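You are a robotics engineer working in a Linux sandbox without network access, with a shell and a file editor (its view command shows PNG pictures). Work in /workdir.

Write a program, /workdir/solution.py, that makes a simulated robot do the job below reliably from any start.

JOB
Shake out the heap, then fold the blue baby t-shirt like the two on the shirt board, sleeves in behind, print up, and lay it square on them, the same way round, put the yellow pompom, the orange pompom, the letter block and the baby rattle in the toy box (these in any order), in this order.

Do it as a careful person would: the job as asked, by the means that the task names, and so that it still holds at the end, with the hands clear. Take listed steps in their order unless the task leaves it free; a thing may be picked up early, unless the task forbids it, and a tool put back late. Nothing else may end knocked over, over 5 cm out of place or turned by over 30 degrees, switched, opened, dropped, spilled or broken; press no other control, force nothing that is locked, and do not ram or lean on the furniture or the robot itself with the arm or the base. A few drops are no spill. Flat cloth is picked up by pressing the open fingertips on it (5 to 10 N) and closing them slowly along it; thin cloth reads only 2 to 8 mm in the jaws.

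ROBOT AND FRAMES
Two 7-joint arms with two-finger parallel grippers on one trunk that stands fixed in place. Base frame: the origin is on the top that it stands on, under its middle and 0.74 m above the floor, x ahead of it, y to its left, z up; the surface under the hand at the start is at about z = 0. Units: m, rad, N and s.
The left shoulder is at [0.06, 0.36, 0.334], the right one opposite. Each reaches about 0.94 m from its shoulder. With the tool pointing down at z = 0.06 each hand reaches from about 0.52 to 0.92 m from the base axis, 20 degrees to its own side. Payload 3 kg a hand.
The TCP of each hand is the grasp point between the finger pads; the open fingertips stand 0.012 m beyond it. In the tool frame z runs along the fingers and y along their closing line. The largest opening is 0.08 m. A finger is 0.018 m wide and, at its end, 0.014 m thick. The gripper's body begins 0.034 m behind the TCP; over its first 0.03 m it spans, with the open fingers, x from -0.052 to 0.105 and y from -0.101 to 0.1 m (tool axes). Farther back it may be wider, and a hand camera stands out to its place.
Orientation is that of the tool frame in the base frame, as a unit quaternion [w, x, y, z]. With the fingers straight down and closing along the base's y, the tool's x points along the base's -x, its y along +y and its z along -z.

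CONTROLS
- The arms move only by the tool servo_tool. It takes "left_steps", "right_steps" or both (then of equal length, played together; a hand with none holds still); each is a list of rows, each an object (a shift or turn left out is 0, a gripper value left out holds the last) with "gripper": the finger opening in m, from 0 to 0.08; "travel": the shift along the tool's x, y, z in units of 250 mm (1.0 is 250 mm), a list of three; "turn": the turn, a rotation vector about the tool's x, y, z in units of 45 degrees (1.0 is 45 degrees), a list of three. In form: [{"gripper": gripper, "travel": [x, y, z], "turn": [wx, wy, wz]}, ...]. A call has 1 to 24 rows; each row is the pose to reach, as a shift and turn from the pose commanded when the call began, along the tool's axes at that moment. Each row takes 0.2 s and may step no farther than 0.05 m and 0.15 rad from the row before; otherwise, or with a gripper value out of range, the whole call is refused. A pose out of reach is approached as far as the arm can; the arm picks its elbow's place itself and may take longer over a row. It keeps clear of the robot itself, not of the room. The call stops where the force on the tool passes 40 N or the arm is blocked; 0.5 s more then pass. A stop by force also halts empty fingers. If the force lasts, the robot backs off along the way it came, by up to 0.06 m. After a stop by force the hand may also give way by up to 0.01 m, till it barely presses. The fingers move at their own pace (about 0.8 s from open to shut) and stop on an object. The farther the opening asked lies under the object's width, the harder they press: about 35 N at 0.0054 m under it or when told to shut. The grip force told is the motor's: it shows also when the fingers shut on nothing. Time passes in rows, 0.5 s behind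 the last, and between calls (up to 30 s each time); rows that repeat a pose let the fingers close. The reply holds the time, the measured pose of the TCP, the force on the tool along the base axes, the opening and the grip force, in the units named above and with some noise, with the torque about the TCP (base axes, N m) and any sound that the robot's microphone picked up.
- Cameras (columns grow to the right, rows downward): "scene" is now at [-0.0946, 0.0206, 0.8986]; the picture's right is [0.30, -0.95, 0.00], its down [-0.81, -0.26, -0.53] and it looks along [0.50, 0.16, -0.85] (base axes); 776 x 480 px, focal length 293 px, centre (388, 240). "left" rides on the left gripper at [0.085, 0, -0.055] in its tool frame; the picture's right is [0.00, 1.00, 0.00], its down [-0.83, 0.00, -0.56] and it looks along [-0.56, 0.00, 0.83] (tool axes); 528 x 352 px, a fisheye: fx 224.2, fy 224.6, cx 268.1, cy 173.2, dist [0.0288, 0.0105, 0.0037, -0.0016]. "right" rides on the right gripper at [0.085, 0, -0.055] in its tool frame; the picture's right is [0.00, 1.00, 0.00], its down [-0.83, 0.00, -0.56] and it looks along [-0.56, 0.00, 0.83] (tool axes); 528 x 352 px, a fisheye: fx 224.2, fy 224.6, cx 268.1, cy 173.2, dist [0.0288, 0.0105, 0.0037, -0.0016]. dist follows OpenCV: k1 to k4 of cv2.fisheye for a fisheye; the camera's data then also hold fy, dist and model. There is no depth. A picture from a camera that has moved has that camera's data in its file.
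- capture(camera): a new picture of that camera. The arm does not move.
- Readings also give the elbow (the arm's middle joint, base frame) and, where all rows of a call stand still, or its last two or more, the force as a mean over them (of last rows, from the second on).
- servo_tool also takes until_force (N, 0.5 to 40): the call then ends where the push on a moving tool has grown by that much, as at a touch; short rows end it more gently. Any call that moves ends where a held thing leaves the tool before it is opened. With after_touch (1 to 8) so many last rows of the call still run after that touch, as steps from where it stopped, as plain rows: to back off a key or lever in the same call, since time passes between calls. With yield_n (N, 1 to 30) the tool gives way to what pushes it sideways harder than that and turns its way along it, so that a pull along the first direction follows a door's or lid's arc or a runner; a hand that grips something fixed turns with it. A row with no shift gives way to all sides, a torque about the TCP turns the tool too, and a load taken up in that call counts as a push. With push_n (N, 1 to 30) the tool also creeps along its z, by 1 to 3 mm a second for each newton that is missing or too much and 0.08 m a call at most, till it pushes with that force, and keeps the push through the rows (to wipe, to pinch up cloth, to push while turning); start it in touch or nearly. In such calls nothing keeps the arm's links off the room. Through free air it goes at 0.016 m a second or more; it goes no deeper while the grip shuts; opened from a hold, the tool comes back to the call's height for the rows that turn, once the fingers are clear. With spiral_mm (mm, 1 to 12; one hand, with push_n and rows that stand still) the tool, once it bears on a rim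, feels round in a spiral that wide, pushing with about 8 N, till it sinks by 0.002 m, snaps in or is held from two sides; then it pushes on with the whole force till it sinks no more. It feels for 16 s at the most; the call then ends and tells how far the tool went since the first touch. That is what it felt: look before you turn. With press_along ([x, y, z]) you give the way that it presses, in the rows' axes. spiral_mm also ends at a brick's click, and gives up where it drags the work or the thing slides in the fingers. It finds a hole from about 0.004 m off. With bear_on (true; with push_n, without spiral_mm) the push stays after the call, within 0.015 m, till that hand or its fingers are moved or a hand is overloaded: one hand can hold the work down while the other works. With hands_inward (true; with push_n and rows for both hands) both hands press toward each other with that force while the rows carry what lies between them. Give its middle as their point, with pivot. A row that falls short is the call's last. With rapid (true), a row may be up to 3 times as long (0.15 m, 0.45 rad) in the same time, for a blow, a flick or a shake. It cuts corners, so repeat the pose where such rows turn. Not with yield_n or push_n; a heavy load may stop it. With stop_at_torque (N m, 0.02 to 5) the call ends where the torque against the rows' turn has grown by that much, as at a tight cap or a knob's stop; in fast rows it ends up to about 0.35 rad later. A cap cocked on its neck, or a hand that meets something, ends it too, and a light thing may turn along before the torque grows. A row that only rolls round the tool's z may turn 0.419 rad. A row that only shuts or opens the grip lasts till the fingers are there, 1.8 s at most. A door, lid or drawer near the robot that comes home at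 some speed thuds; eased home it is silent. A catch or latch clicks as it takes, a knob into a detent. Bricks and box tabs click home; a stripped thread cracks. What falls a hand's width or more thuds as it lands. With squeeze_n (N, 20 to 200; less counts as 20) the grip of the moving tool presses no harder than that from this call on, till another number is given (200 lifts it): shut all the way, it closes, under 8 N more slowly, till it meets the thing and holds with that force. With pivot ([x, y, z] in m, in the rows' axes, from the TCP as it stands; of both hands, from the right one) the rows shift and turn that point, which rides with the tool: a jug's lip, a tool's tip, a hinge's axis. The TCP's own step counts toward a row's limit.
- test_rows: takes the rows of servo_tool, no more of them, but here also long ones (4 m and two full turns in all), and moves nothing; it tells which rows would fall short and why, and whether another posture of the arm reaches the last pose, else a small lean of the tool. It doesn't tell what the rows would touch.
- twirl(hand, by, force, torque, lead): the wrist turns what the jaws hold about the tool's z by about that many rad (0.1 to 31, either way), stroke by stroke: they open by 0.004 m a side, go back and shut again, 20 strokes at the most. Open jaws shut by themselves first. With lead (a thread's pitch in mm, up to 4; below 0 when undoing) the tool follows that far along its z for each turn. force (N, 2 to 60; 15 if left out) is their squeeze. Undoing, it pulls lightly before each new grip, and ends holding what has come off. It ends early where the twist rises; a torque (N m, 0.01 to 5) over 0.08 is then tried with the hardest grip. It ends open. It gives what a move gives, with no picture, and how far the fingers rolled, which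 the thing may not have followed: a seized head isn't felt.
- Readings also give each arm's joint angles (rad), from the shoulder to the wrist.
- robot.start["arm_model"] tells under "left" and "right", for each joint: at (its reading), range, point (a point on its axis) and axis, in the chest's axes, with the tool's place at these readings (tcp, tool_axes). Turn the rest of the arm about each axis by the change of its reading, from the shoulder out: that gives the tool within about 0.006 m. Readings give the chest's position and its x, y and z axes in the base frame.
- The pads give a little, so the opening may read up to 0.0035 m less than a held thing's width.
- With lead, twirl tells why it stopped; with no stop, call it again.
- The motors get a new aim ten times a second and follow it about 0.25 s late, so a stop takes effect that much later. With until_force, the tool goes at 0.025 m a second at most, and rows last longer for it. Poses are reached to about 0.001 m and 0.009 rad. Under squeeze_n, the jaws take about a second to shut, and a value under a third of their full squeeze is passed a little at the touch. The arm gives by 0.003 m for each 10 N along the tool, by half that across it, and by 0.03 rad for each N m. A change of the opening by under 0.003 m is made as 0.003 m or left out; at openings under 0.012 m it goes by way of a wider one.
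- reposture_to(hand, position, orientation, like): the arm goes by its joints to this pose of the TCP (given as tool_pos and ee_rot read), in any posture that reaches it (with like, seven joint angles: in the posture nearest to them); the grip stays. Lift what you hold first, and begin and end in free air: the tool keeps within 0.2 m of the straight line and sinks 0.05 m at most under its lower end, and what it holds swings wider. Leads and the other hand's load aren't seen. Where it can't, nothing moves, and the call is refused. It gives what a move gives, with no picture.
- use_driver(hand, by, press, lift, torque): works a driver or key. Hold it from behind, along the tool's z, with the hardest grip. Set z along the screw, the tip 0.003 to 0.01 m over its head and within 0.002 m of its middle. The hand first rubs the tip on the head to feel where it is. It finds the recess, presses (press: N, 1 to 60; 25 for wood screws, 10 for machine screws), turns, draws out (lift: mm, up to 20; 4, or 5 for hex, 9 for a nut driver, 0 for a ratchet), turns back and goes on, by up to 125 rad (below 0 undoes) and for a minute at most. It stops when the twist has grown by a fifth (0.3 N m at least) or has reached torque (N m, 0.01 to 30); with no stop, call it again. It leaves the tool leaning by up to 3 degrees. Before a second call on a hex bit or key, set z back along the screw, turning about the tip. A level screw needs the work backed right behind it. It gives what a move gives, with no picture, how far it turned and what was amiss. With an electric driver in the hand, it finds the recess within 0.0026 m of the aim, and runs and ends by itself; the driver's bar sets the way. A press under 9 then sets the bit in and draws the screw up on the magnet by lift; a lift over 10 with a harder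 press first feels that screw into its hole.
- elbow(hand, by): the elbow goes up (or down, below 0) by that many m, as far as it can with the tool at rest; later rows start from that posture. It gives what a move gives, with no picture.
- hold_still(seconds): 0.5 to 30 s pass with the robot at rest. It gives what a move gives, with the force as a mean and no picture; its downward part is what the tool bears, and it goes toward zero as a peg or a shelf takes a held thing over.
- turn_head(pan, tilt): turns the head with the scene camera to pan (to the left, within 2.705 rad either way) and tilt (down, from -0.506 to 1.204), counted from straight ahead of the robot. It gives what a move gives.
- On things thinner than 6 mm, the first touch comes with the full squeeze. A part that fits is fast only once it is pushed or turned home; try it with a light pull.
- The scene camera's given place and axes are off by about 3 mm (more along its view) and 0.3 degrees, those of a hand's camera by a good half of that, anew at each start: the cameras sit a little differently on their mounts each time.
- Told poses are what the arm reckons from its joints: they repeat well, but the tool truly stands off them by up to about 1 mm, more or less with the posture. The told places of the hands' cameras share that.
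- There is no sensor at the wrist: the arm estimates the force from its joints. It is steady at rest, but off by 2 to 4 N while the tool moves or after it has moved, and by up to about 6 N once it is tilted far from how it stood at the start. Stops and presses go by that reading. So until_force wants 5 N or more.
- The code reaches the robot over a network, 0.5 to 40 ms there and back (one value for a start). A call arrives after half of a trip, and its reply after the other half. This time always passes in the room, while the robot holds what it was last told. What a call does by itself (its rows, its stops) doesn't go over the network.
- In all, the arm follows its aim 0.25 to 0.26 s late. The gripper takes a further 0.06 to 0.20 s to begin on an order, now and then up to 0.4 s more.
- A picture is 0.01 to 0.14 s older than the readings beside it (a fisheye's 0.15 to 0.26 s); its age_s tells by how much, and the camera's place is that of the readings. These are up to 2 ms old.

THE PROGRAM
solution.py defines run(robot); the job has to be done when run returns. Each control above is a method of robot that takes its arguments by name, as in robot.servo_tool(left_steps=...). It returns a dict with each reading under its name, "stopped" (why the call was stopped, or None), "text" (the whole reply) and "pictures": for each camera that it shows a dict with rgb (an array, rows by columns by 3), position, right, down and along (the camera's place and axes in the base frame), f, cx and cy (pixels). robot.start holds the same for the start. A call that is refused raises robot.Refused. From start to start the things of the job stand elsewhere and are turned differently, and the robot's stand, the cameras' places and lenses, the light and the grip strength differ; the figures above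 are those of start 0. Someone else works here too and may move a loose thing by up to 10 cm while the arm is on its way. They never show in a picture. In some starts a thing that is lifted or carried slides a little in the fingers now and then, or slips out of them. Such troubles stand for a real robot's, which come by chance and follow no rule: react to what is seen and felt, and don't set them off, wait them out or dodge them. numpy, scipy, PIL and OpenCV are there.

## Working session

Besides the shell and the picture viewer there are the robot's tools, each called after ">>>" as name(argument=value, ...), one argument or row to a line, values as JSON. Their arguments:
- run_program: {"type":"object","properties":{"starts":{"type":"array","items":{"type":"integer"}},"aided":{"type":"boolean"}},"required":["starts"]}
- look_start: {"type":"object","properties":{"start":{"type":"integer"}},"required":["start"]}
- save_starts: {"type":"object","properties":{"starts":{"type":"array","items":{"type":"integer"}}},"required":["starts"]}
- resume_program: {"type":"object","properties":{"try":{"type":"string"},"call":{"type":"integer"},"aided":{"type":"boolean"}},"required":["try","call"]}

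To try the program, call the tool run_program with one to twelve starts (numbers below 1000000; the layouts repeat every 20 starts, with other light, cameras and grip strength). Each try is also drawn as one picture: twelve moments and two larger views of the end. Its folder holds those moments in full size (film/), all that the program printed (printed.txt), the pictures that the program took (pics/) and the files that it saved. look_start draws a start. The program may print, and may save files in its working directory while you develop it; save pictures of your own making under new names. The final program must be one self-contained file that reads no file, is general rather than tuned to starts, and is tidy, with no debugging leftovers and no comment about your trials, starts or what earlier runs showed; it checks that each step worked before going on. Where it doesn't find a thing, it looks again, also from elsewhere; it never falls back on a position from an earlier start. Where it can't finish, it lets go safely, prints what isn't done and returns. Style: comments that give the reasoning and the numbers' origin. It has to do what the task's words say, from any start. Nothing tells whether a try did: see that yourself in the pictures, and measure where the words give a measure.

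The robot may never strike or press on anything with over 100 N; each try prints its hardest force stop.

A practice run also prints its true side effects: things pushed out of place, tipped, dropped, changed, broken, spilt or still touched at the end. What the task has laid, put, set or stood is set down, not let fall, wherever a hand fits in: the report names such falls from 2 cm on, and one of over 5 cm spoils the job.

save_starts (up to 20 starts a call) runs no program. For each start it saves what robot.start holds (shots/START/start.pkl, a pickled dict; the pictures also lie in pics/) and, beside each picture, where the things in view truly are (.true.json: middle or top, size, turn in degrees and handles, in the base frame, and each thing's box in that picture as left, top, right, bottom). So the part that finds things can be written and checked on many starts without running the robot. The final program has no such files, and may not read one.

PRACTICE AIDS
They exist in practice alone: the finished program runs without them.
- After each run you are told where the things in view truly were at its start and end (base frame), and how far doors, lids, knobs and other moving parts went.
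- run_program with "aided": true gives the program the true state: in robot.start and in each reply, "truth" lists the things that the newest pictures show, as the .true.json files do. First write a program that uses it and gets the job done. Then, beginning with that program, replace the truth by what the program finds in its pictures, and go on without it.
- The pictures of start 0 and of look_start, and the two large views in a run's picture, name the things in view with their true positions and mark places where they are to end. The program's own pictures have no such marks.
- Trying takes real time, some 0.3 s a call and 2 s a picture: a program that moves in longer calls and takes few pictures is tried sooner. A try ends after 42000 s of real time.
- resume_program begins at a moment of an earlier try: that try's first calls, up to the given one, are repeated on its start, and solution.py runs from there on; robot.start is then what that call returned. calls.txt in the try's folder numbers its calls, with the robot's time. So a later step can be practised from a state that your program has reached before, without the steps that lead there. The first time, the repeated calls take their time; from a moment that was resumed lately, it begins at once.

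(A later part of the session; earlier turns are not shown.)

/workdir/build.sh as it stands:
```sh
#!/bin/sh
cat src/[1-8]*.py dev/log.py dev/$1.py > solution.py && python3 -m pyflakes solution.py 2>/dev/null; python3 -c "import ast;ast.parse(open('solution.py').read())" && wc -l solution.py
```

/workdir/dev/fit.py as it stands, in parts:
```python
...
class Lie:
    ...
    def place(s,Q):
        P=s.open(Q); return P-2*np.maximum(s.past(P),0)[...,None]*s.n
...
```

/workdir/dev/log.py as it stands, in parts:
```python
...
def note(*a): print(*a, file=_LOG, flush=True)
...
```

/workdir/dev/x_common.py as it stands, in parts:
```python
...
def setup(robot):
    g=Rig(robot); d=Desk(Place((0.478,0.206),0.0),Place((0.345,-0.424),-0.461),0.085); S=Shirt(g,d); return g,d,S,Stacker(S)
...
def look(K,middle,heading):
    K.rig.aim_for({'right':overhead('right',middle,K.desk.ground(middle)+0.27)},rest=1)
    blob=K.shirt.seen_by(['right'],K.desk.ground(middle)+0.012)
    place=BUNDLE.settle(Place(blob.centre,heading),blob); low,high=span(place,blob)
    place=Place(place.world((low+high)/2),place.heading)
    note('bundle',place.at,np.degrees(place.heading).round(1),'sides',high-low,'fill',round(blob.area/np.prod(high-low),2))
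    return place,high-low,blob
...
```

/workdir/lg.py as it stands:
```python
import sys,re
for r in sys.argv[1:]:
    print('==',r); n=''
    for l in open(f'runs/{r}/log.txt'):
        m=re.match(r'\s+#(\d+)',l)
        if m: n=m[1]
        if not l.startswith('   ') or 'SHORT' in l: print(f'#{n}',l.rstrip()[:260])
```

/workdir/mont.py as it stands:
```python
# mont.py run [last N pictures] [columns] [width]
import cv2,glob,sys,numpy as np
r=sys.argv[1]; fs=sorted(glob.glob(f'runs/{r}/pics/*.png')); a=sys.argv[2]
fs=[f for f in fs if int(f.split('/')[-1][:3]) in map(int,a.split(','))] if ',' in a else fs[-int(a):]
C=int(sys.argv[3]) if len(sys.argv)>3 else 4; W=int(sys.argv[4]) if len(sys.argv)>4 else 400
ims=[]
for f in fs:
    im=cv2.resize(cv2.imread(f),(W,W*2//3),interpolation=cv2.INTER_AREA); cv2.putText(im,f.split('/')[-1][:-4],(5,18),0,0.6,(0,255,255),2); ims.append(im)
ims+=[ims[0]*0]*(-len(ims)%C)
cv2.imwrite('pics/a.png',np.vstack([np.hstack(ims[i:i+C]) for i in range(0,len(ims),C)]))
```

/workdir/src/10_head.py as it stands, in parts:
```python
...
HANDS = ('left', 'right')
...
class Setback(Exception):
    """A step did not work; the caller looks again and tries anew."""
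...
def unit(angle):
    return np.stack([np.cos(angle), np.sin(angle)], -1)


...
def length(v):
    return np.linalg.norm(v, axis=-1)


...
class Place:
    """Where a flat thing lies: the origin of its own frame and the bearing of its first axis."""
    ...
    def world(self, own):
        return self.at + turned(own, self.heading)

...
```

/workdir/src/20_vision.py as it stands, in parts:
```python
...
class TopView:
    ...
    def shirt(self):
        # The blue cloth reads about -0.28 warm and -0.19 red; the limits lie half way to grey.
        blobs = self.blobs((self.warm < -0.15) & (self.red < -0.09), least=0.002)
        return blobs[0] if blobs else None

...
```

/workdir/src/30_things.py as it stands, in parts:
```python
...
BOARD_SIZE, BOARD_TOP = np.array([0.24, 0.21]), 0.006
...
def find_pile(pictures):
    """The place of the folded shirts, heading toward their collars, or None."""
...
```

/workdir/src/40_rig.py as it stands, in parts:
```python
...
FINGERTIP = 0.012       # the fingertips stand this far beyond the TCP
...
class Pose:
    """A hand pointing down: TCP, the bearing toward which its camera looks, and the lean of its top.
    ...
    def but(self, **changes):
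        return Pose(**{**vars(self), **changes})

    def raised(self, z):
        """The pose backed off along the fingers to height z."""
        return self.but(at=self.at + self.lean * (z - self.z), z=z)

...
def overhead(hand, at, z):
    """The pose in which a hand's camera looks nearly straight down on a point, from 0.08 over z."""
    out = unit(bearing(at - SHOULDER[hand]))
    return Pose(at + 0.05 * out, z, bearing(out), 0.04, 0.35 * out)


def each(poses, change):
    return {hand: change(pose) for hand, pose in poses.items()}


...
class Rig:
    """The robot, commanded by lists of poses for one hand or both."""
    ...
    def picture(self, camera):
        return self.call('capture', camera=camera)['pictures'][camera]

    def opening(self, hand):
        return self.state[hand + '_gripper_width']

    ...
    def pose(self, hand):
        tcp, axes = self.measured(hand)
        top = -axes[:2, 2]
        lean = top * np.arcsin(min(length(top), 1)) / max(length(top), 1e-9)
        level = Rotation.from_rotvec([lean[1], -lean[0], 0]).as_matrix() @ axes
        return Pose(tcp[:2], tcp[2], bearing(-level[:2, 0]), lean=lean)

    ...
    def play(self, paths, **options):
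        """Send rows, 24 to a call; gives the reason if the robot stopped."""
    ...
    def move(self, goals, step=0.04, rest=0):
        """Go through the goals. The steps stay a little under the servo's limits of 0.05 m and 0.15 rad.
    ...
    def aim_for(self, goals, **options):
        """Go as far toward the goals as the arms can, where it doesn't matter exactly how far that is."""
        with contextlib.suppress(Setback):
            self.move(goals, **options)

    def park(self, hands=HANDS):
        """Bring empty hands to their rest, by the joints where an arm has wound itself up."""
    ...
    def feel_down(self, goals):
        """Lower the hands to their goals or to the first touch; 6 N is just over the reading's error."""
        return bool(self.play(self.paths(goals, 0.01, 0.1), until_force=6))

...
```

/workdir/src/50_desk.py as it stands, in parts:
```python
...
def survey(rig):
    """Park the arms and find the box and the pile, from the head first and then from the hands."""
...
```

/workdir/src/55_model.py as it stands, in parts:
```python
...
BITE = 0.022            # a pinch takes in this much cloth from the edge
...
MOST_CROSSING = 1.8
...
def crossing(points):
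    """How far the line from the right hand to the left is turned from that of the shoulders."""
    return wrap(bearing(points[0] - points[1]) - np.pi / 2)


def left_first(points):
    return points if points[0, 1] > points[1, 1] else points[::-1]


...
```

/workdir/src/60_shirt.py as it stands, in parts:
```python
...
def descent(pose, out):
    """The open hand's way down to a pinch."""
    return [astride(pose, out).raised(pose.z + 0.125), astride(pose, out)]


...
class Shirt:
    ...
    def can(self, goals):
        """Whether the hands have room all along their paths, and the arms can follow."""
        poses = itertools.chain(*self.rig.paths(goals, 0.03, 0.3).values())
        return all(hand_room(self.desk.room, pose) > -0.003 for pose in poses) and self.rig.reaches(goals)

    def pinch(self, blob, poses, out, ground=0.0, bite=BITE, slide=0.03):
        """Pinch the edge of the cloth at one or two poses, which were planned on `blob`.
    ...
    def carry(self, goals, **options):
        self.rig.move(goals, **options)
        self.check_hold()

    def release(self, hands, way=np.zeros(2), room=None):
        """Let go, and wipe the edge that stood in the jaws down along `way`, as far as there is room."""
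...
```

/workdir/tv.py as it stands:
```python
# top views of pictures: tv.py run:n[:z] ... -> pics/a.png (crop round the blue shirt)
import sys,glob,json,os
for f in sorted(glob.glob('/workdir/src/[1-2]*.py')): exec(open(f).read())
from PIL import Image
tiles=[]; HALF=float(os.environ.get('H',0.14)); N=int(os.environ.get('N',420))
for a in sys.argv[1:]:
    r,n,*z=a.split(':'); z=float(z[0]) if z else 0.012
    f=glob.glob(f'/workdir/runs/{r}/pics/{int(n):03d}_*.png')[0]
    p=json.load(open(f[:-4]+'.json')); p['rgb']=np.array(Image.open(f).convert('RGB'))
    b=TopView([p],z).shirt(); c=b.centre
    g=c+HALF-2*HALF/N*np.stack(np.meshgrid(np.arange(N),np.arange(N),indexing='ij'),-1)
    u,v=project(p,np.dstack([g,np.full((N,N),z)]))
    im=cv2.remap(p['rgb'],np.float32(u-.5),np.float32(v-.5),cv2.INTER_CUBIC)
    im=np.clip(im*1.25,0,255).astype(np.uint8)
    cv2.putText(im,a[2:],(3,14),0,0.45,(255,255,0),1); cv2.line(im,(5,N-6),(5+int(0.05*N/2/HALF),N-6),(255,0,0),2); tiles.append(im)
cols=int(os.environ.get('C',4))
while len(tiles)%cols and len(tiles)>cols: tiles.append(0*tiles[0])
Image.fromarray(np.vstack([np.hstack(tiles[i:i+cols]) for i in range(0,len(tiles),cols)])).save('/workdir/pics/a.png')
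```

```bash
cd /workdir; cp -r src bak/src_030; cat > dev/x.py <<'E'
import traceback
def see(g,at,heading=None):
    g.aim_for({'right':overhead('right',at,0.32)},rest=1)
    p=find_pile([g.picture('right')]); note('pile',None if p is None else (p.at,np.degrees(p.heading).round(1))); return p
def slide(g,now,goal,side,cam,lean,push,inset=0.009,step=0.02):
    half=BOARD_SIZE[0]/2 if abs(np.cos(side))>0.5 else BOARD_SIZE[1]/2
    def P(place,z): return Pose(place.world((half-inset)*unit(side)),z,place.heading+side+(np.pi if cam else 0),0.08,lean*unit(place.heading+side))
    a=P(now,BOARD_TOP+FINGERTIP)
    g.move({'right':[a.raised(0.15),a.raised(0.045)]})
    g.feel_down({'right':a.raised(0.01)}); z=g.pose('right').z; note('touch',z)
    g.play({'right':[g.pose('right')]*3},push_n=push); z=g.pose('right').z
    n=int(max(length(goal.at-now.at)/step,abs(goal.heading-now.heading)/0.08))+1
    note('play',g.play({'right':[P(Place(now.at+t*(goal.at-now.at),now.heading+t*(goal.heading-now.heading)),z) for t in np.linspace(0,1,n+1)[1:]]},push_n=push),g.state['right_force'])
    g.picture('right')
    g.move({'right':g.pose('right').raised(0.15)})
    note('goal',goal.at,np.degrees(goal.heading).round(1))
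    return see(g,goal.at)
def probe(g,robot):
    tub=[t for t in robot.start['truth'] if t['name']=='sewing tub'][0]; note(tub)
    y=tub['centre'][1]+0.135-0.002
    for facing,ds in ((-np.pi/2,(0.02,0.03,0.04,0.055,0.07,0.085,0.1,0.11,0.12)),(np.pi/2,(0.02,0.03,0.04,0.05,0.06)),(0,(0.06,0.08,0.09,0.1,0.11))):
        for d in ds:
            p=Pose((0.66 if facing else 0.645,y+d),0.09,facing,0.04)
            g.move({'left':[p]}); g.move({'left':p.but(z=0.06)}); g.feel_down({'left':p.but(z=0.013)})
            note('probe',round(facing,1),d,'h',round(0.07-g.pose('left').z,4),g.state['left_force'])
            g.move({'left':p})
def run(robot):
  g=Rig(robot)
  try:
    d=survey(g); note('box',d.box.at,'pile',d.pile.at,np.degrees(d.pile.heading))
    if LANE==0:
        g.move({'left':Pose((0.6,0.36),0.2,-np.pi/2,0.04)}); probe(g,robot); g.park()
        p=see(g,d.pile.at)
        for own in ((0,0),(0.06,0),(0.07,0.06),(-0.07,0.06),(-0.07,-0.06),(0.07,-0.04)):
            q=Pose(p.world(own),0.085,0,0); g.move({'right':q}); g.feel_down({'right':q.but(z=0.04)}); note('top',own,round(g.pose('right').z-FINGERTIP,4),g.state['right_force']); g.move({'right':q})
        see(g,p.at)
    else:
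        side,cam,lean,push={8:(np.pi/2,1,0.45,8),2:(0,0,0.25,10),18:(-np.pi/2,1,0.45,8),7:(np.pi/2,0,0.25,12),3:(0,0,0.3,6)}[LANE]
        home=now=see(g,d.pile.at)
        for goal in (Place((0.45,d.box.at[1]-0.76),0),Place((0.42,-0.40),0),home):
            now=slide(g,now,goal,side,cam,lean,push,0.009 if side else 0.012)
  except Exception as e: note('FAILED',traceback.format_exc()[-600:])
  g.park(); g.picture('scene')
E
./build.sh x
```

```text
1751 solution.py
```

>>> run_program(
  starts=[0,2,3,7,8,18],
  aided=true,
)

```text
start 0: the program ran to its end; ended at 144 s after 109 calls; force stops 1, the hardest at 49 N; side effects: none; picture: runs/031_start0/film.png
truly, at the start (base frame, m): blue baby t-shirt middle [0.462, -0.074, 0.03], its own corners (two of the hem, then the upper outer ends) [[0.477, -0.103, 0.001], [0.414, -0.128, 0.002], [0.385, -0.109, 0.001], [0.524, -0.022, 0.001]], the middle of its top edge [0.426, -0.087, 0.034], 22% lying open; pompom middle [0.229, 0.216, 0.028], turned 178.0 degrees; toy box top [0.472, 0.168, 0.01], turned -92.0 degrees; pompom middle [0.245, 0.13, 0.028], turned -92.0 degrees; letter block middle [0.339, 0.235, 0.024], turned -84.0 degrees; baby rattle middle [0.335, 0.131, 0.021], turned -98.0 degrees; light switch rocker middle [0.786, 0.4, 0.453], turned to 7.0 degrees (shut -7.0, open 7.0); toy box middle [0.472, 0.168, 0.031], turned -92.0 degrees; toy board middle [0.382, 0.171, 0.003], turned -92.0 degrees; sewing tub middle [0.678, 0.201, 0.035], turned -90.0 degrees
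truly, at the end (base frame, m): blue baby t-shirt middle [0.462, -0.074, 0.03], its own corners (two of the hem, then the upper outer ends) [[0.477, -0.103, 0.001], [0.414, -0.128, 0.002], [0.385, -0.109, 0.001], [0.524, -0.022, 0.001]], the middle of its top edge [0.426, -0.087, 0.034], 22% lying open; pompom middle [0.229, 0.216, 0.028], turned 178.0 degrees; toy box top [0.472, 0.168, 0.01], turned -92.0 degrees; pompom middle [0.245, 0.13, 0.028], turned -92.0 degrees; letter block middle [0.339, 0.235, 0.024], turned -84.0 degrees; baby rattle middle [0.335, 0.131, 0.021], turned -98.0 degrees; folded baby t-shirt middle [0.449, -0.544, 0.036], turned -87.0 degrees; folded baby t-shirt middle [0.456, -0.541, 0.016], turned -89.0 degrees; shirt board middle [0.453, -0.542, 0.003], turned -88.0 degrees; toy board middle [0.382, 0.171, 0.003], turned -92.0 degrees; toy box middle [0.472, 0.168, 0.031], turned -92.0 degrees; light switch rocker middle [0.786, 0.4, 0.453], turned to 7.0 degrees (shut -7.0, open 7.0); sewing tub middle [0.679, 0.198, 0.035], turned -90.0 degrees
truly, parts that move: light switch rocker turns from -7 (shut) to 7 (open) degrees: 7 at the start, 7 to 7 on the way, 7 at the end; door lever turns from 0 (shut) to 40 (open) degrees: -0 at the start, -0 to -0 on the way, -0 at the end

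start 2: the program ran to its end; ended at 44 s after 34 calls; force stops 0; side effects: none; picture: runs/031_start2/film.png
truly, at the start (base frame, m): blue baby t-shirt middle [0.416, 0.024, 0.034], its own corners (two of the hem, then the upper outer ends) [[0.455, -0.024, 0.002], [0.44, 0.005, 0.002], [0.467, 0.103, 0.006], [0.326, -0.014, 0.001]], the middle of its top edge [0.373, 0.103, 0.007], 23% lying open; pompom middle [0.204, 0.305, 0.028], turned -90.0 degrees; toy box top [0.429, 0.255, 0.01], turned -90.0 degrees; pompom middle [0.204, 0.21, 0.028], turned -90.0 degrees; letter block middle [0.294, 0.317, 0.024], turned -82.0 degrees; baby rattle middle [0.278, 0.227, 0.021], turned 83.0 degrees; sewing tub middle [0.629, 0.28, 0.035], turned -90.0 degrees; toy board middle [0.339, 0.255, 0.003], turned -90.0 degrees; toy box middle [0.429, 0.255, 0.031], turned -90.0 degrees; light switch rocker middle [0.735, 0.5, 0.453], turned to 7.0 degrees (shut -7.0, open 7.0)
truly, at the end (base frame, m): blue baby t-shirt middle [0.416, 0.024, 0.034], its own corners (two of the hem, then the upper outer ends) [[0.455, -0.024, 0.002], [0.44, 0.005, 0.002], [0.467, 0.103, 0.006], [0.326, -0.014, 0.001]], the middle of its top edge [0.373, 0.103, 0.007], 23% lying open; pompom middle [0.204, 0.305, 0.028], turned -90.0 degrees; toy box top [0.429, 0.255, 0.01], turned -90.0 degrees; pompom middle [0.204, 0.21, 0.028], turned -90.0 degrees; letter block middle [0.294, 0.317, 0.024], turned -82.0 degrees; baby rattle middle [0.278, 0.227, 0.021], turned 83.0 degrees; toy box middle [0.429, 0.255, 0.031], turned -90.0 degrees; folded baby t-shirt middle [0.396, -0.365, 0.036], turned -78.0 degrees; toy board middle [0.339, 0.255, 0.003], turned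 -90.0 degrees; folded baby t-shirt middle [0.403, -0.357, 0.016], turned -80.0 degrees; shirt board middle [0.401, -0.361, 0.003], turned -79.0 degrees; sewing tub middle [0.629, 0.28, 0.035], turned -90.0 degrees; light switch rocker middle [0.735, 0.5, 0.453], turned to 7.0 degrees (shut -7.0, open 7.0)
truly, parts that move: light switch rocker turns from -7 (shut) to 7 (open) degrees: 7 at the start, 7 to 7 on the way, 7 at the end

start 3: the program ran to its end; ended at 42 s after 33 calls; force stops 0; side effects: none; picture: runs/031_start3/film.png
truly, at the start (base frame, m): blue baby t-shirt middle [0.446, -0.085, 0.03], its own corners (two of the hem, then the upper outer ends) [[0.431, -0.057, 0.001], [0.494, -0.032, 0.002], [0.523, -0.051, 0.001], [0.384, -0.138, 0.002]], the middle of its top edge [0.482, -0.073, 0.034], 22% lying open; pompom middle [0.243, 0.236, 0.028], turned -91.0 degrees; toy box top [0.467, 0.184, 0.01], turned -91.0 degrees; pompom middle [0.242, 0.141, 0.028], turned -91.0 degrees; letter block middle [0.333, 0.248, 0.024], turned -83.0 degrees; baby rattle middle [0.332, 0.144, 0.021], turned -97.0 degrees; toy box middle [0.467, 0.184, 0.031], turned -91.0 degrees; sewing tub middle [0.677, 0.201, 0.035], turned -90.0 degrees; toy board middle [0.377, 0.185, 0.003], turned -91.0 degrees; light switch rocker middle [0.785, 0.4, 0.453], turned to 7.0 degrees (shut -7.0, open 7.0)
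truly, at the end (base frame, m): blue baby t-shirt middle [0.446, -0.085, 0.03], its own corners (two of the hem, then the upper outer ends) [[0.431, -0.057, 0.001], [0.494, -0.032, 0.002], [0.523, -0.051, 0.001], [0.384, -0.138, 0.002]], the middle of its top edge [0.482, -0.073, 0.034], 22% lying open; pompom middle [0.243, 0.236, 0.028], turned -91.0 degrees; toy box top [0.467, 0.184, 0.01], turned -91.0 degrees; pompom middle [0.242, 0.141, 0.028], turned -91.0 degrees; letter block middle [0.333, 0.248, 0.024], turned -83.0 degrees; baby rattle middle [0.332, 0.144, 0.021], turned -97.0 degrees; folded baby t-shirt middle [0.462, -0.539, 0.036], turned -75.0 degrees; folded baby t-shirt middle [0.468, -0.532, 0.016], turned -76.0 degrees; shirt board middle [0.484, -0.532, 0.003], turned -79.0 degrees; toy box middle [0.467, 0.184, 0.031], turned -91.0 degrees; toy board middle [0.377, 0.185, 0.003], turned -91.0 degrees; light switch rocker middle [0.785, 0.4, 0.453], turned to 7.0 degrees (shut -7.0, open 7.0); sewing tub middle [0.677, 0.201, 0.035], turned -90.0 degrees
truly, parts that move: light switch rocker turns from -7 (shut) to 7 (open) degrees: 7 at the start, 7 to 7 on the way, 7 at the end

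start 7: the program ran to its end; ended at 45 s after 26 calls; force stops 1, the hardest at 41 N; side effects: pile board was pushed out of place; picture: runs/031_start7/film.png
truly, at the start (base frame, m): blue baby t-shirt middle [0.442, -0.083, 0.034], its own corners (two of the hem, then the upper outer ends) [[0.403, -0.036, 0.002], [0.418, -0.065, 0.002], [0.391, -0.162, 0.006], [0.533, -0.045, 0.001]], the middle of its top edge [0.485, -0.163, 0.007], 23% lying open; pompom middle [0.222, 0.211, 0.028], turned 117.0 degrees; toy box top [0.465, 0.165, 0.01], turned -89.0 degrees; pompom middle [0.25, 0.101, 0.028], turned -31.0 degrees; letter block middle [0.328, 0.225, 0.024], turned -81.0 degrees; baby rattle middle [0.327, 0.104, 0.021], turned -112.0 degrees; light switch rocker middle [0.785, 0.4, 0.453], turned to 7.0 degrees (shut -7.0, open 7.0); sewing tub middle [0.676, 0.156, 0.035], turned -90.0 degrees; toy box middle [0.465, 0.165, 0.031], turned -89.0 degrees; toy board middle [0.375, 0.164, 0.003], turned -89.0 degrees; door lever middle [0.822, 0.762, 0.281], turned to -0.0 degrees (shut 0.0, open 40.0)
truly, at the end (base frame, m): blue baby t-shirt middle [0.442, -0.083, 0.034], its own corners (two of the hem, then the upper outer ends) [[0.403, -0.036, 0.002], [0.418, -0.065, 0.002], [0.391, -0.162, 0.006], [0.533, -0.045, 0.001]], the middle of its top edge [0.485, -0.163, 0.007], 23% lying open; pompom middle [0.222, 0.211, 0.028], turned 117.0 degrees; toy box top [0.465, 0.165, 0.01], turned -89.0 degrees; pompom middle [0.25, 0.101, 0.028], turned -31.0 degrees; letter block middle [0.328, 0.225, 0.024], turned -81.0 degrees; baby rattle middle [0.327, 0.104, 0.021], turned -112.0 degrees; folded baby t-shirt middle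 [0.405, -0.43, 0.036], turned -92.0 degrees; folded baby t-shirt middle [0.41, -0.431, 0.016], turned -94.0 degrees; shirt board middle [0.425, -0.398, 0.003], turned -89.0 degrees; toy box middle [0.465, 0.165, 0.031], turned -89.0 degrees; toy board middle [0.375, 0.164, 0.003], turned -89.0 degrees; light switch rocker middle [0.785, 0.4, 0.453], turned to 7.0 degrees (shut -7.0, open 7.0)
truly, parts that move: light switch rocker turns from -7 (shut) to 7 (open) degrees: 7 at the start, 7 to 7 on the way, 7 at the end; door lever turns from 0 (shut) to 40 (open) degrees: -0 at the start, -0 to -0 on the way, -0 at the end

start 8: the program ran to its end; ended at 25 s after 17 calls; force stops 0; side effects: pile board was pushed out of place; tee pile was pushed out of place; picture: runs/031_start8/film.png
truly, at the start (base frame, m): blue baby t-shirt middle [0.446, 0.015, 0.03], its own corners (two of the hem, then the upper outer ends) [[0.431, 0.043, 0.001], [0.494, 0.068, 0.002], [0.523, 0.049, 0.001], [0.384, -0.038, 0.001]], the middle of its top edge [0.482, 0.027, 0.034], 22% lying open; pompom middle [0.237, 0.314, 0.028], turned 110.0 degrees; toy box top [0.471, 0.235, 0.01], turned -93.0 degrees; pompom middle [0.244, 0.201, 0.028], turned -93.0 degrees; letter block middle [0.339, 0.304, 0.024], turned -85.0 degrees; baby rattle middle [0.334, 0.2, 0.021], turned -99.0 degrees; toy box middle [0.471, 0.235, 0.031], turned -93.0 degrees; toy board middle [0.381, 0.239, 0.003], turned -93.0 degrees; sewing tub middle [0.68, 0.274, 0.035], turned -89.0 degrees; light switch rocker middle [0.785, 0.5, 0.453], turned to 7.0 degrees (shut -7.0, open 7.0)
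truly, at the end (base frame, m): blue baby t-shirt middle [0.446, 0.015, 0.03], its own corners (two of the hem, then the upper outer ends) [[0.431, 0.043, 0.001], [0.494, 0.068, 0.002], [0.523, 0.049, 0.001], [0.384, -0.038, 0.001]], the middle of its top edge [0.482, 0.027, 0.034], 22% lying open; pompom middle [0.237, 0.314, 0.028], turned 110.0 degrees; toy box top [0.471, 0.235, 0.01], turned -93.0 degrees; pompom middle [0.244, 0.201, 0.028], turned -93.0 degrees; letter block middle [0.339, 0.304, 0.024], turned -85.0 degrees; baby rattle middle [0.334, 0.2, 0.021], turned -99.0 degrees; folded baby t-shirt middle [0.468, -0.506, 0.036], turned -87.0 degrees; folded baby t-shirt middle [0.477, -0.492, 0.013], turned -86.0 degrees; toy box middle [0.471, 0.235, 0.031], turned -93.0 degrees; toy board middle [0.381, 0.239, 0.003], turned -93.0 degrees; shirt board middle [0.471, -0.395, 0.003], turned -64.0 degrees; sewing tub middle [0.68, 0.274, 0.035], turned -89.0 degrees
truly, parts that move: light switch rocker turns from -7 (shut) to 7 (open) degrees: 7 at the start, 7 to 7 on the way, 7 at the end

start 18: the program ran to its end; ended at 44 s after 27 calls; force stops 2, the hardest at 40 N; side effects: tee pile was pushed out of place; pile board was pushed out of place; picture: runs/031_start18/film.png
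truly, at the start (base frame, m): blue baby t-shirt middle [0.462, -0.074, 0.03], its own corners (two of the hem, then the upper outer ends) [[0.477, -0.103, 0.001], [0.414, -0.128, 0.002], [0.385, -0.109, 0.001], [0.524, -0.021, 0.001]], the middle of its top edge [0.426, -0.087, 0.034], 22% lying open; pompom middle [0.254, 0.205, 0.028], turned -90.0 degrees; toy box top [0.479, 0.155, 0.01], turned -90.0 degrees; pompom middle [0.254, 0.11, 0.028], turned -90.0 degrees; letter block middle [0.344, 0.217, 0.024], turned -82.0 degrees; baby rattle middle [0.328, 0.116, 0.021], turned -104.0 degrees; light switch rocker middle [0.785, 0.4, 0.453], turned to 7.0 degrees (shut -7.0, open 7.0); sewing tub middle [0.681, 0.163, 0.035], turned -91.0 degrees; toy box middle [0.479, 0.155, 0.031], turned -90.0 degrees; toy board middle [0.389, 0.155, 0.003], turned -90.0 degrees; door lever middle [0.822, 0.762, 0.281], turned to -0.0 degrees (shut 0.0, open 40.0)
truly, at the end (base frame, m): blue baby t-shirt middle [0.462, -0.074, 0.03], its own corners (two of the hem, then the upper outer ends) [[0.477, -0.103, 0.001], [0.414, -0.128, 0.002], [0.385, -0.109, 0.001], [0.524, -0.021, 0.001]], the middle of its top edge [0.426, -0.087, 0.034], 22% lying open; pompom middle [0.254, 0.205, 0.028], turned -90.0 degrees; toy box top [0.479, 0.155, 0.01], turned -90.0 degrees; pompom middle [0.254, 0.11, 0.028], turned -90.0 degrees; letter block middle [0.344, 0.217, 0.024], turned -82.0 degrees; baby rattle middle [0.328, 0.116, 0.021], turned -104.0 degrees; folded baby t-shirt middle [0.425, -0.424, 0.036], turned -86.0 degrees; shirt board middle [0.453, -0.543, 0.003], turned -97.0 degrees; folded baby t-shirt middle [0.433, -0.422, 0.014], turned -87.0 degrees; toy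 board middle [0.389, 0.155, 0.003], turned -90.0 degrees; toy box middle [0.479, 0.155, 0.031], turned -90.0 degrees; light switch rocker middle [0.785, 0.4, 0.453], turned to 7.0 degrees (shut -7.0, open 7.0)
truly, parts that move: light switch rocker turns from -7 (shut) to 7 (open) degrees: 7 at the start, 7 to 7 on the way, 7 at the end; door lever turns from 0 (shut) to 40 (open) degrees: -0 at the start, -0 to -0 on the way, -0 at the end
```

```bash
cd /workdir; python3 lg.py 031_start{0,2,3,7,8,18}
```

```text
== 031_start0
#4 box [0.472 0.164] pile [ 0.445 -0.543] 1.42649747580961
#5 {'name': 'sewing tub', 'centre': [0.678, 0.201, 0.035], 'size': [0.27, 0.2, 0.07], 'yaw': -90.0, 'tilt': 0, 'foot_top_z': [0.0, 0.07]}
#8 probe -1.6 0.02 h 0.0574 [0.3, -1.4, 2.0]
#12 probe -1.6 0.03 h 0.0447 [0.4, 1.0, 1.1]
#16 probe -1.6 0.04 h 0.0447 [0.1, 0.2, 1.3]
#20 probe -1.6 0.055 h 0.0572 [0.2, 0.3, 0.7]
#24 probe -1.6 0.07 h 0.0568 [-0.4, -0.8, 0.5]
#28 probe -1.6 0.085 h 0.0562 [-1.0, -1.1, 1.1]
#32 probe -1.6 0.1 h 0.0566 [1.7, 0.1, -0.4]
#36 probe -1.6 0.11 h 0.0567 [1.2, 0.2, 1.0]
#40 probe -1.6 0.12 h 0.057 [0.2, 0.2, 0.5]
#45 probe 1.6 0.02 h 0.0568 [-0.7, 0.2, 0.9]
#49 probe 1.6 0.03 h 0.0563 [-0.3, 0.5, 0.8]
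#53 probe 1.6 0.04 h 0.0571 [0.4, 0.0, 0.7]
#57 probe 1.6 0.05 h 0.0572 [0.0, 1.0, 1.4]
#61 probe 1.6 0.06 h 0.0568 [0.2, -0.1, 0.4]
#65 probe 0 0.06 h 0.0345 [-2.4, 0.1, 6.6]
#69 probe 0 0.08 h 0.0343 [0.3, 0.2, 1.2]
#73 probe 0 0.09 h 0.0337 [0.3, 0.5, -0.7]
#77 probe 0 0.1 h 0.0576 [0.5, -0.6, 1.4]
#81 probe 0 0.11 h 0.0567 [1.0, -0.2, 0.5]
#86 pile (array([ 0.455, -0.542]), np.float64(2.0))
#88 top (0, 0) 0.0412 [0.8, -0.8, 3.3]
#91 top (0.06, 0) 0.0449 [-0.8, -1.0, 0.7]
#94 top (0.07, 0.06) 0.0459 [0.3, -0.4, -0.1]
#97 top (-0.07, 0.06) 0.0424 [1.2, -0.3, 2.4]
#100 top (-0.07, -0.06) 0.0416 [0.1, -0.3, 1.8]
#103 top (0.07, -0.04) 0.0456 [0.6, -0.5, -0.4]
#106 pile (array([ 0.454, -0.542]), np.float64(1.8))
== 031_start2
#4 box [0.427 0.253] pile [ 0.385 -0.339] 3.7612220504245575
#6 pile (array([ 0.392, -0.343]), np.float64(3.9))
#8 touch 0.0202
#10 play None [-3.7, 8.2, 13.4]
#13 goal [ 0.45  -0.507] 0.0
#15 pile (array([ 0.449, -0.505]), np.float64(0.4))
#17 touch 0.0201
#19 play None [3.2, -4.5, 7.6]
#21 goal [ 0.42 -0.4 ] 0.0
#23 pile (array([ 0.422, -0.417]), np.float64(4.5))
#25 touch 0.0202
#27 play None [3.2, -5.0, 5.1]
#29 goal [ 0.392 -0.343] 3.9
#31 pile (array([ 0.399, -0.364]), np.float64(11.0))
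== 031_start3
#4 box [0.466 0.175] pile [ 0.477 -0.54 ] 10.397725931884711
#6 pile (array([ 0.487, -0.537]), np.float64(11.2))
#8 touch 0.0205
#10 play None [1.2, 0.2, 4.1]
#12 goal [ 0.45  -0.585] 0.0
#14 pile (array([ 0.478, -0.55 ]), np.float64(6.9))
#16 touch 0.0207
#18 play None [-0.9, -1.3, 1.1]
#20 goal [ 0.42 -0.4 ] 0.0
#22 pile (array([ 0.459, -0.497]), np.float64(22.1))
#24 touch 0.0206
#26 play None [-2.9, 0.1, 9.0]
#28 goal [ 0.487 -0.537] 11.2
#30 pile (array([ 0.486, -0.533]), np.float64(11.6))
== 031_start7
#4 box [0.461 0.165] pile [ 0.478 -0.454] 36.49122228764778
#6 pile (array([ 0.489, -0.459]), np.float64(36.2))
#8 touch 0.0197
#10 play None [1.0, 1.9, 2.8]
#12 goal [ 0.45  -0.595] 0.0
#14 pile (array([ 0.489, -0.575]), np.float64(23.7))
#16 touch 0.0198
#18 play None [2.8, -14.3, 27.1]
#21 goal [ 0.42 -0.4 ] 0.0
#23 pile None
#23 FAILED Traceback (most recent call last):
#23   File "solution.py", line 1749, in run
#23   File "solution.py", line 1716, in slide
#23   File "solution.py", line 1715, in P
#23 AttributeError: 'NoneType' object has no attribute 'world'
#23 
== 031_start8
#4 box [0.469 0.244] pile [ 0.445 -0.314] 30.612123734696326
#6 pile (array([ 0.451, -0.322]), np.float64(31.0))
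#8 touch 0.021
#10 play None [0.4, 2.2, -0.2]
#12 goal [ 0.45  -0.516] 0.0
#14 pile None
#14 FAILED Traceback (most recent call last):
#14   File "solution.py", line 1749, in run
#14   File "solution.py", line 1716, in slide
#14   File "solution.py", line 1715, in P
#14 AttributeError: 'NoneType' object has no attribute 'world'
#14 
== 031_start18
#4 box [0.483 0.153] pile [ 0.352 -0.472] -37.503451098083055
#6 pile (array([ 0.352, -0.471]), np.float64(-37.4))
#8 touch 0.021
#10 play None [-7.5, 5.0, 22.9]
#13 goal [ 0.45  -0.607] 0.0
#15 pile (array([ 0.461, -0.595]), np.float64(-7.3))
#17 touch 0.021
#19 play stopped in row 10 (right hand): the force on the tool passed its limit at 40 N (the readings are from after the stop); the commanded pose is now the measured one [1.4, 1.6, -4.0]
#21 goal [ 0.42 -0.4 ] 0.0
#23 pile None
#23 FAILED Traceback (most recent call last):
#23   File "solution.py", line 1749, in run
#23   File "solution.py", line 1716, in slide
#23   File "solution.py", line 1715, in P
#23 AttributeError: 'NoneType' object has no attribute 'world'
#23 
```

```bash
cd /workdir; cat > dev/x1.py <<'E'
def two(K,place,sides,blob,drag,inset,wait):
    S,g,plan=K.shirt,K.rig,K.shirt.plan
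    out=place.heading+np.pi; way=unit(out); w=sides[1]/2-inset
    grips=left_first(place.world([(BITE-sides[0]/2,w),(BITE-sides[0]/2,-w)]))
    if abs(crossing(grips))>MOST_CROSSING: grips=grips[::-1]
    for poses in plan.pinch(grips,out)[1]:
        if S.can(each(poses,lambda p:descent(p,out))): break
    else: raise Setback('no pinch')
    poses=S.pinch(blob,poses,out,slide=0)[0]; note('leans',[p.lean for p in poses.values()],[g.opening(h) for h in HANDS])
    drop=sides[0]-BITE
    def P(u,z): return each(poses,lambda p:p.but(at=p.at+u*way,z=z))
    def go(stages,**k): S.carry({h:[s[h] for s in stages] for h in HANDS},**k)
    go([P(-drop*(1-np.cos(a))*0.8,0.018+(drop+0.04)*np.sin(a)) for a in np.radians([15,40,65,90])],step=0.03,rest=wait)
    g.picture('left'); g.picture('right')
    t=FINGERTIP+drop; u0=-drop-drag+0.02
    go([P(u0,t+0.02),P(u0+drag*0.5,t-0.005)]+[P(u0+drag*(0.5+a/np.pi)+(drop-0.02)*np.sin(a),0.027+(t-0.005-0.027)*np.cos(a)) for a in np.radians([25,45,65,90])],step=0.025)
    g.picture('left')
    S.release(HANDS,way)
    g.aim_for({'left':Pose((0.38,0.1),0.3,-0.8)})
    return look(K,place.at,place.heading)
def run(robot):
  try:
    g,d,S,K=setup(robot)
    b=look(K,np.array([0.398,-0.253]),np.radians(248.5))
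    b=two(K,*b,0.03,0.016,8)
    b=two(K,*b,0.01,0.022,3)
  except Exception as e: note('FAILED',traceback.format_exc()[-600:])
E
cat dev/x_common.py dev/x1.py > dev/x.py; ./build.sh x
```

```text
1807 solution.py
```

>>> resume_program(
  try="025_start16",
  call=157,
  aided=true,
)

```text
start 16: the program ran to its end; ended at 281 s after 44 calls; force stops 0; side effects: none; picture: runs/032_start16/film.png
truly, at the start (base frame, m): blue baby t-shirt middle [0.446, -0.035, 0.03], its own corners (two of the hem, then the upper outer ends) [[0.431, -0.007, 0.001], [0.494, 0.018, 0.002], [0.523, -0.001, 0.001], [0.384, -0.088, 0.002]], the middle of its top edge [0.482, -0.023, 0.034], 22% lying open; pompom middle [0.254, 0.255, 0.028], turned -90.0 degrees; toy box top [0.479, 0.205, 0.01], turned -90.0 degrees; pompom middle [0.254, 0.16, 0.028], turned -90.0 degrees; letter block middle [0.334, 0.256, 0.024], turned -36.0 degrees; baby rattle middle [0.344, 0.163, 0.021], turned -96.0 degrees; toy box middle [0.479, 0.205, 0.031], turned -90.0 degrees; toy board middle [0.389, 0.205, 0.003], turned -90.0 degrees; light switch rocker middle [0.785, 0.45, 0.453], turned to 7.0 degrees (shut -7.0, open 7.0); sewing tub middle [0.679, 0.23, 0.035], turned -90.0 degrees
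truly, at the end (base frame, m): blue baby t-shirt middle [0.416, -0.218, 0.015], its own corners (two of the hem, then the upper outer ends) [[0.424, -0.284, 0.009], [0.377, -0.275, 0.01], [0.412, -0.235, 0.005], [0.459, -0.241, 0.009]], the middle of its top edge [0.382, -0.301, 0.002], 27% lying open; pompom middle [0.254, 0.255, 0.028], turned -90.0 degrees; toy box top [0.479, 0.205, 0.01], turned -90.0 degrees; pompom middle [0.254, 0.16, 0.028], turned -90.0 degrees; letter block middle [0.334, 0.256, 0.024], turned -36.0 degrees; baby rattle middle [0.344, 0.163, 0.021], turned -96.0 degrees; toy board middle [0.389, 0.205, 0.003], turned -90.0 degrees; toy box middle [0.479, 0.205, 0.031], turned -90.0 degrees; folded baby t-shirt middle [0.343, -0.431, 0.036], turned -117.0 degrees; folded baby t-shirt middle [0.347, -0.436, 0.016], turned -118.0 degrees; shirt board middle [0.348, -0.43, 0.003], turned -117.0 degrees; sewing tub middle [0.679, 0.23, 0.035], turned -90.0 degrees
truly, parts that move: light switch rocker turns from -7 (shut) to 7 (open) degrees: 7 at the start, 7 to 7 on the way, 7 at the end
```

```bash
cd /workdir; cut -c1-200 runs/032_start16/log.txt | grep -v truth; ls runs/032_start16/pics
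```

```text
   #1 [4s t=220.5] 2 r:[0.446,-0.238,0.27] Fz-2 w39.8 e0.65  
   #2 pic right
bundle [ 0.398 -0.253] 248.5 sides [0.161 0.142] fill 0.97
   #4 [12s t=225.3] 21 l:[0.35,-0.149,0.14] Fz0 w40.3 e0.60 r:[0.506,-0.212,0.139] Fz-0 w39.8 e0.62  
   #5 pic left
   #6 pic right
   #7 [21s t=226.6] 3 l:[0.367,-0.165,0.045] Fz-1 w40.3 e0.54 r:[0.484,-0.206,0.045] Fz1 w39.8 e0.58  
   #8 [45s t=228.6] 5 until_force l:[0.372,-0.168,0.02] Fz3 w40.3 e0.52 r:[0.479,-0.204,0.02] Fz4 w39.8 e0.57 stopped in row 5 (right hand): the force on the tool changed by as much as was asked; the 
   #9 [78s t=230.5] 7 push_n l:[0.367,-0.187,0.019] Fz6 w7.8 e0.52 r:[0.472,-0.22,0.02] Fz8 w7.8 e0.57  
   #10 [91s t=231.2] 1 l:[0.366,-0.186,0.02] Fz3 w7.8 e0.52 r:[0.472,-0.22,0.02] Fz5 w7.8 e0.57  
leans [array([-0.223,  0.088]), array([ 0.223, -0.088])] [0.0078, 0.0078]
   #11 [135s t=233.8] 18 l:[0.343,-0.245,0.176] Fz-2 w7.0 e0.57 r:[0.446,-0.282,0.179] Fz-2 w7.3 e0.65  SHORT
   #12 [172s t=236.7] 12 l:[0.326,-0.29,0.198] Fz-1 w7.0 e0.56 r:[0.43,-0.325,0.197] Fz-1 w7.3 e0.64  
   #13 pic left
   #14 pic right
   #15 [211s t=239.6] 14 l:[0.334,-0.27,0.138] Fz-0 w7.0 e0.53 r:[0.441,-0.296,0.136] Fz-0 w7.3 e0.64  SHORT
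   #16 [259s t=242.3] 11 l:[0.366,-0.187,0.027] Fz-0 w7.0 e0.51 r:[0.47,-0.222,0.027] Fz1 w7.3 e0.56  
   #17 pic left
   #18 [278s t=243.2] 1 l:[0.366,-0.186,0.027] Fz-1 w21.1 e0.51 r:[0.47,-0.222,0.027] Fz-1 w21.3 e0.56  
   #19 [307s t=245.3] 7 l:[0.378,-0.158,0.117] Fz-2 w40.0 e0.57 r:[0.482,-0.194,0.117] Fz-2 w40.3 e0.61  
   #20 [310s t=246.1] 8 l:[0.377,-0.13,0.136] Fz-0 w40.0 e0.59  SHORT
   #21 [313s t=246.8] 21 l:[0.377,-0.13,0.137] Fz-1 w40.0 e0.59  SHORT
   #22 [315s t=247.5] 21 l:[0.377,-0.13,0.137] Fz-1 w40.0 e0.59  SHORT
   #23 [317s t=248.2] 21 l:[0.377,-0.13,0.137] Fz-1 w40.0 e0.59  SHORT
   #24 [320s t=249.0] 21 l:[0.377,-0.13,0.137] Fz-1 w40.0 e0.59  SHORT
   #25 [332s t=253.7] 21 r:[0.446,-0.238,0.27] Fz-2 w40.3 e0.55  
   #26 pic right
bundle [ 0.401 -0.241] 255.7 sides [0.171 0.159] fill 0.9
   #28 [346s t=258.7] 22 l:[0.338,-0.138,0.14] Fz-2 w40.0 e0.60 r:[0.506,-0.183,0.14] Fz0 w40.3 e0.61  
   #29 pic left
   #30 pic right
   #31 [353s t=259.9] 3 l:[0.354,-0.162,0.045] Fz1 w40.0 e0.53 r:[0.481,-0.187,0.045] Fz2 w40.3 e0.56  
   #32 [379s t=261.9] 5 until_force l:[0.361,-0.163,0.021] Fz0 w40.0 e0.52 r:[0.478,-0.185,0.022] Fz4 w40.3 e0.55 stopped in row 5 (right hand): the force on the tool changed by as much as was asked; 
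   #33 [420s t=263.8] 7 push_n l:[0.359,-0.183,0.018] Fz6 w8.3 e0.51 r:[0.472,-0.203,0.021] Fz7 w7.8 e0.55  
   #34 [436s t=264.5] 1 l:[0.358,-0.183,0.018] Fz5 w8.3 e0.51 r:[0.472,-0.204,0.022] Fz2 w7.8 e0.56  
leans [array([-0.233,  0.059]), array([ 0.233, -0.059])] [0.0083, 0.0078]
   #35 [497s t=267.7] 13 l:[0.327,-0.298,0.204] Fz0 w7.5 e0.54 r:[0.441,-0.32,0.205] Fz-1 w7.8 e0.65  
   #36 pic left
   #37 pic right
   #38 [574s t=271.0] 14 l:[0.357,-0.183,0.028] Fz0 w7.5 e0.52 r:[0.47,-0.204,0.027] Fz2 w7.8 e0.56  
   #39 pic left
   #40 [597s t=272.2] 1 l:[0.357,-0.183,0.028] Fz-1 w21.3 e0.52 r:[0.47,-0.204,0.027] Fz2 w21.6 e0.56  
   #41 [628s t=274.1] 7 l:[0.365,-0.153,0.117] Fz-1 w40.6 e0.58 r:[0.478,-0.175,0.117] Fz-1 w39.8 e0.61  
   #42 [634s t=276.2] 8 l:[0.38,0.099,0.3] Fz-1 w40.6 e0.65  
   #43 [643s t=281.1] 22 r:[0.448,-0.225,0.27] Fz-2 w39.8 e0.65  
   #44 pic right
bundle [ 0.407 -0.223] 252.6 sides [0.171 0.155] fill 0.94
188_right.json
188_right.png
190_right.json
190_right.png
193_left.json
193_left.png
194_right.json
194_right.png
202_left.json
202_left.png
203_right.json
203_right.png
206_left.json
206_left.png
216_right.json
216_right.png
220_left.json
220_left.png
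221_right.json
221_right.png
227_left.json
227_left.png
228_right.json
228_right.png
230_left.json
230_left.png
236_right.json
236_right.png
```

```bash
cd /workdir; python3 mont.py 032_start16 188,202,203,206,216,227,230,236 4 480; cp pics/a.png pics/b.png; python3 tv.py 032_start16:188 032_start16:216 032_start16:236; grep truth runs/032_start16/log.txt | cut -c1-420 | sed -n '1p;7p;$p'
```

```text
      truth {"centre":[0.406,-0.251,0.015],"corners":[[0.313,-0.293,0.012],[0.43,-0.348,0.017],[0.494,-0.209,0.012],[0.365,-0.16,0.017]],"top_z":0.049,"own_corners":[[0.407,-0.32,0.009],[0.362,-0.317,0.014],[0.4,-0.247,0.005],[0.458,-0.261,0.009]],"lies_open":0.25,"neck":[0.366,-0.317,0.031]}
      truth {"centre":[0.41,-0.238,0.014],"corners":[[0.305,-0.294,0.015],[0.445,-0.339,0.018],[0.501,-0.198,0.009],[0.373,-0.147,0.014]],"top_z":0.038,"own_corners":[[0.413,-0.309,0.01],[0.366,-0.289,0.009],[0.397,-0.245,0.005],[0.453,-0.264,0.009]],"lies_open":0.27,"neck":[0.376,-0.319,0.004]}
      truth {"centre":[0.416,-0.218,0.015],"corners":[[0.31,-0.272,0.007],[0.453,-0.322,0.011],[0.499,-0.166,0.013],[0.371,-0.137,0.016]],"top_z":0.044,"own_corners":[[0.424,-0.284,0.009],[0.377,-0.275,0.01],[0.412,-0.235,0.005],[0.459,-0.241,0.009]],"lies_open":0.27,"neck":[0.382,-0.301,0.002]}
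```

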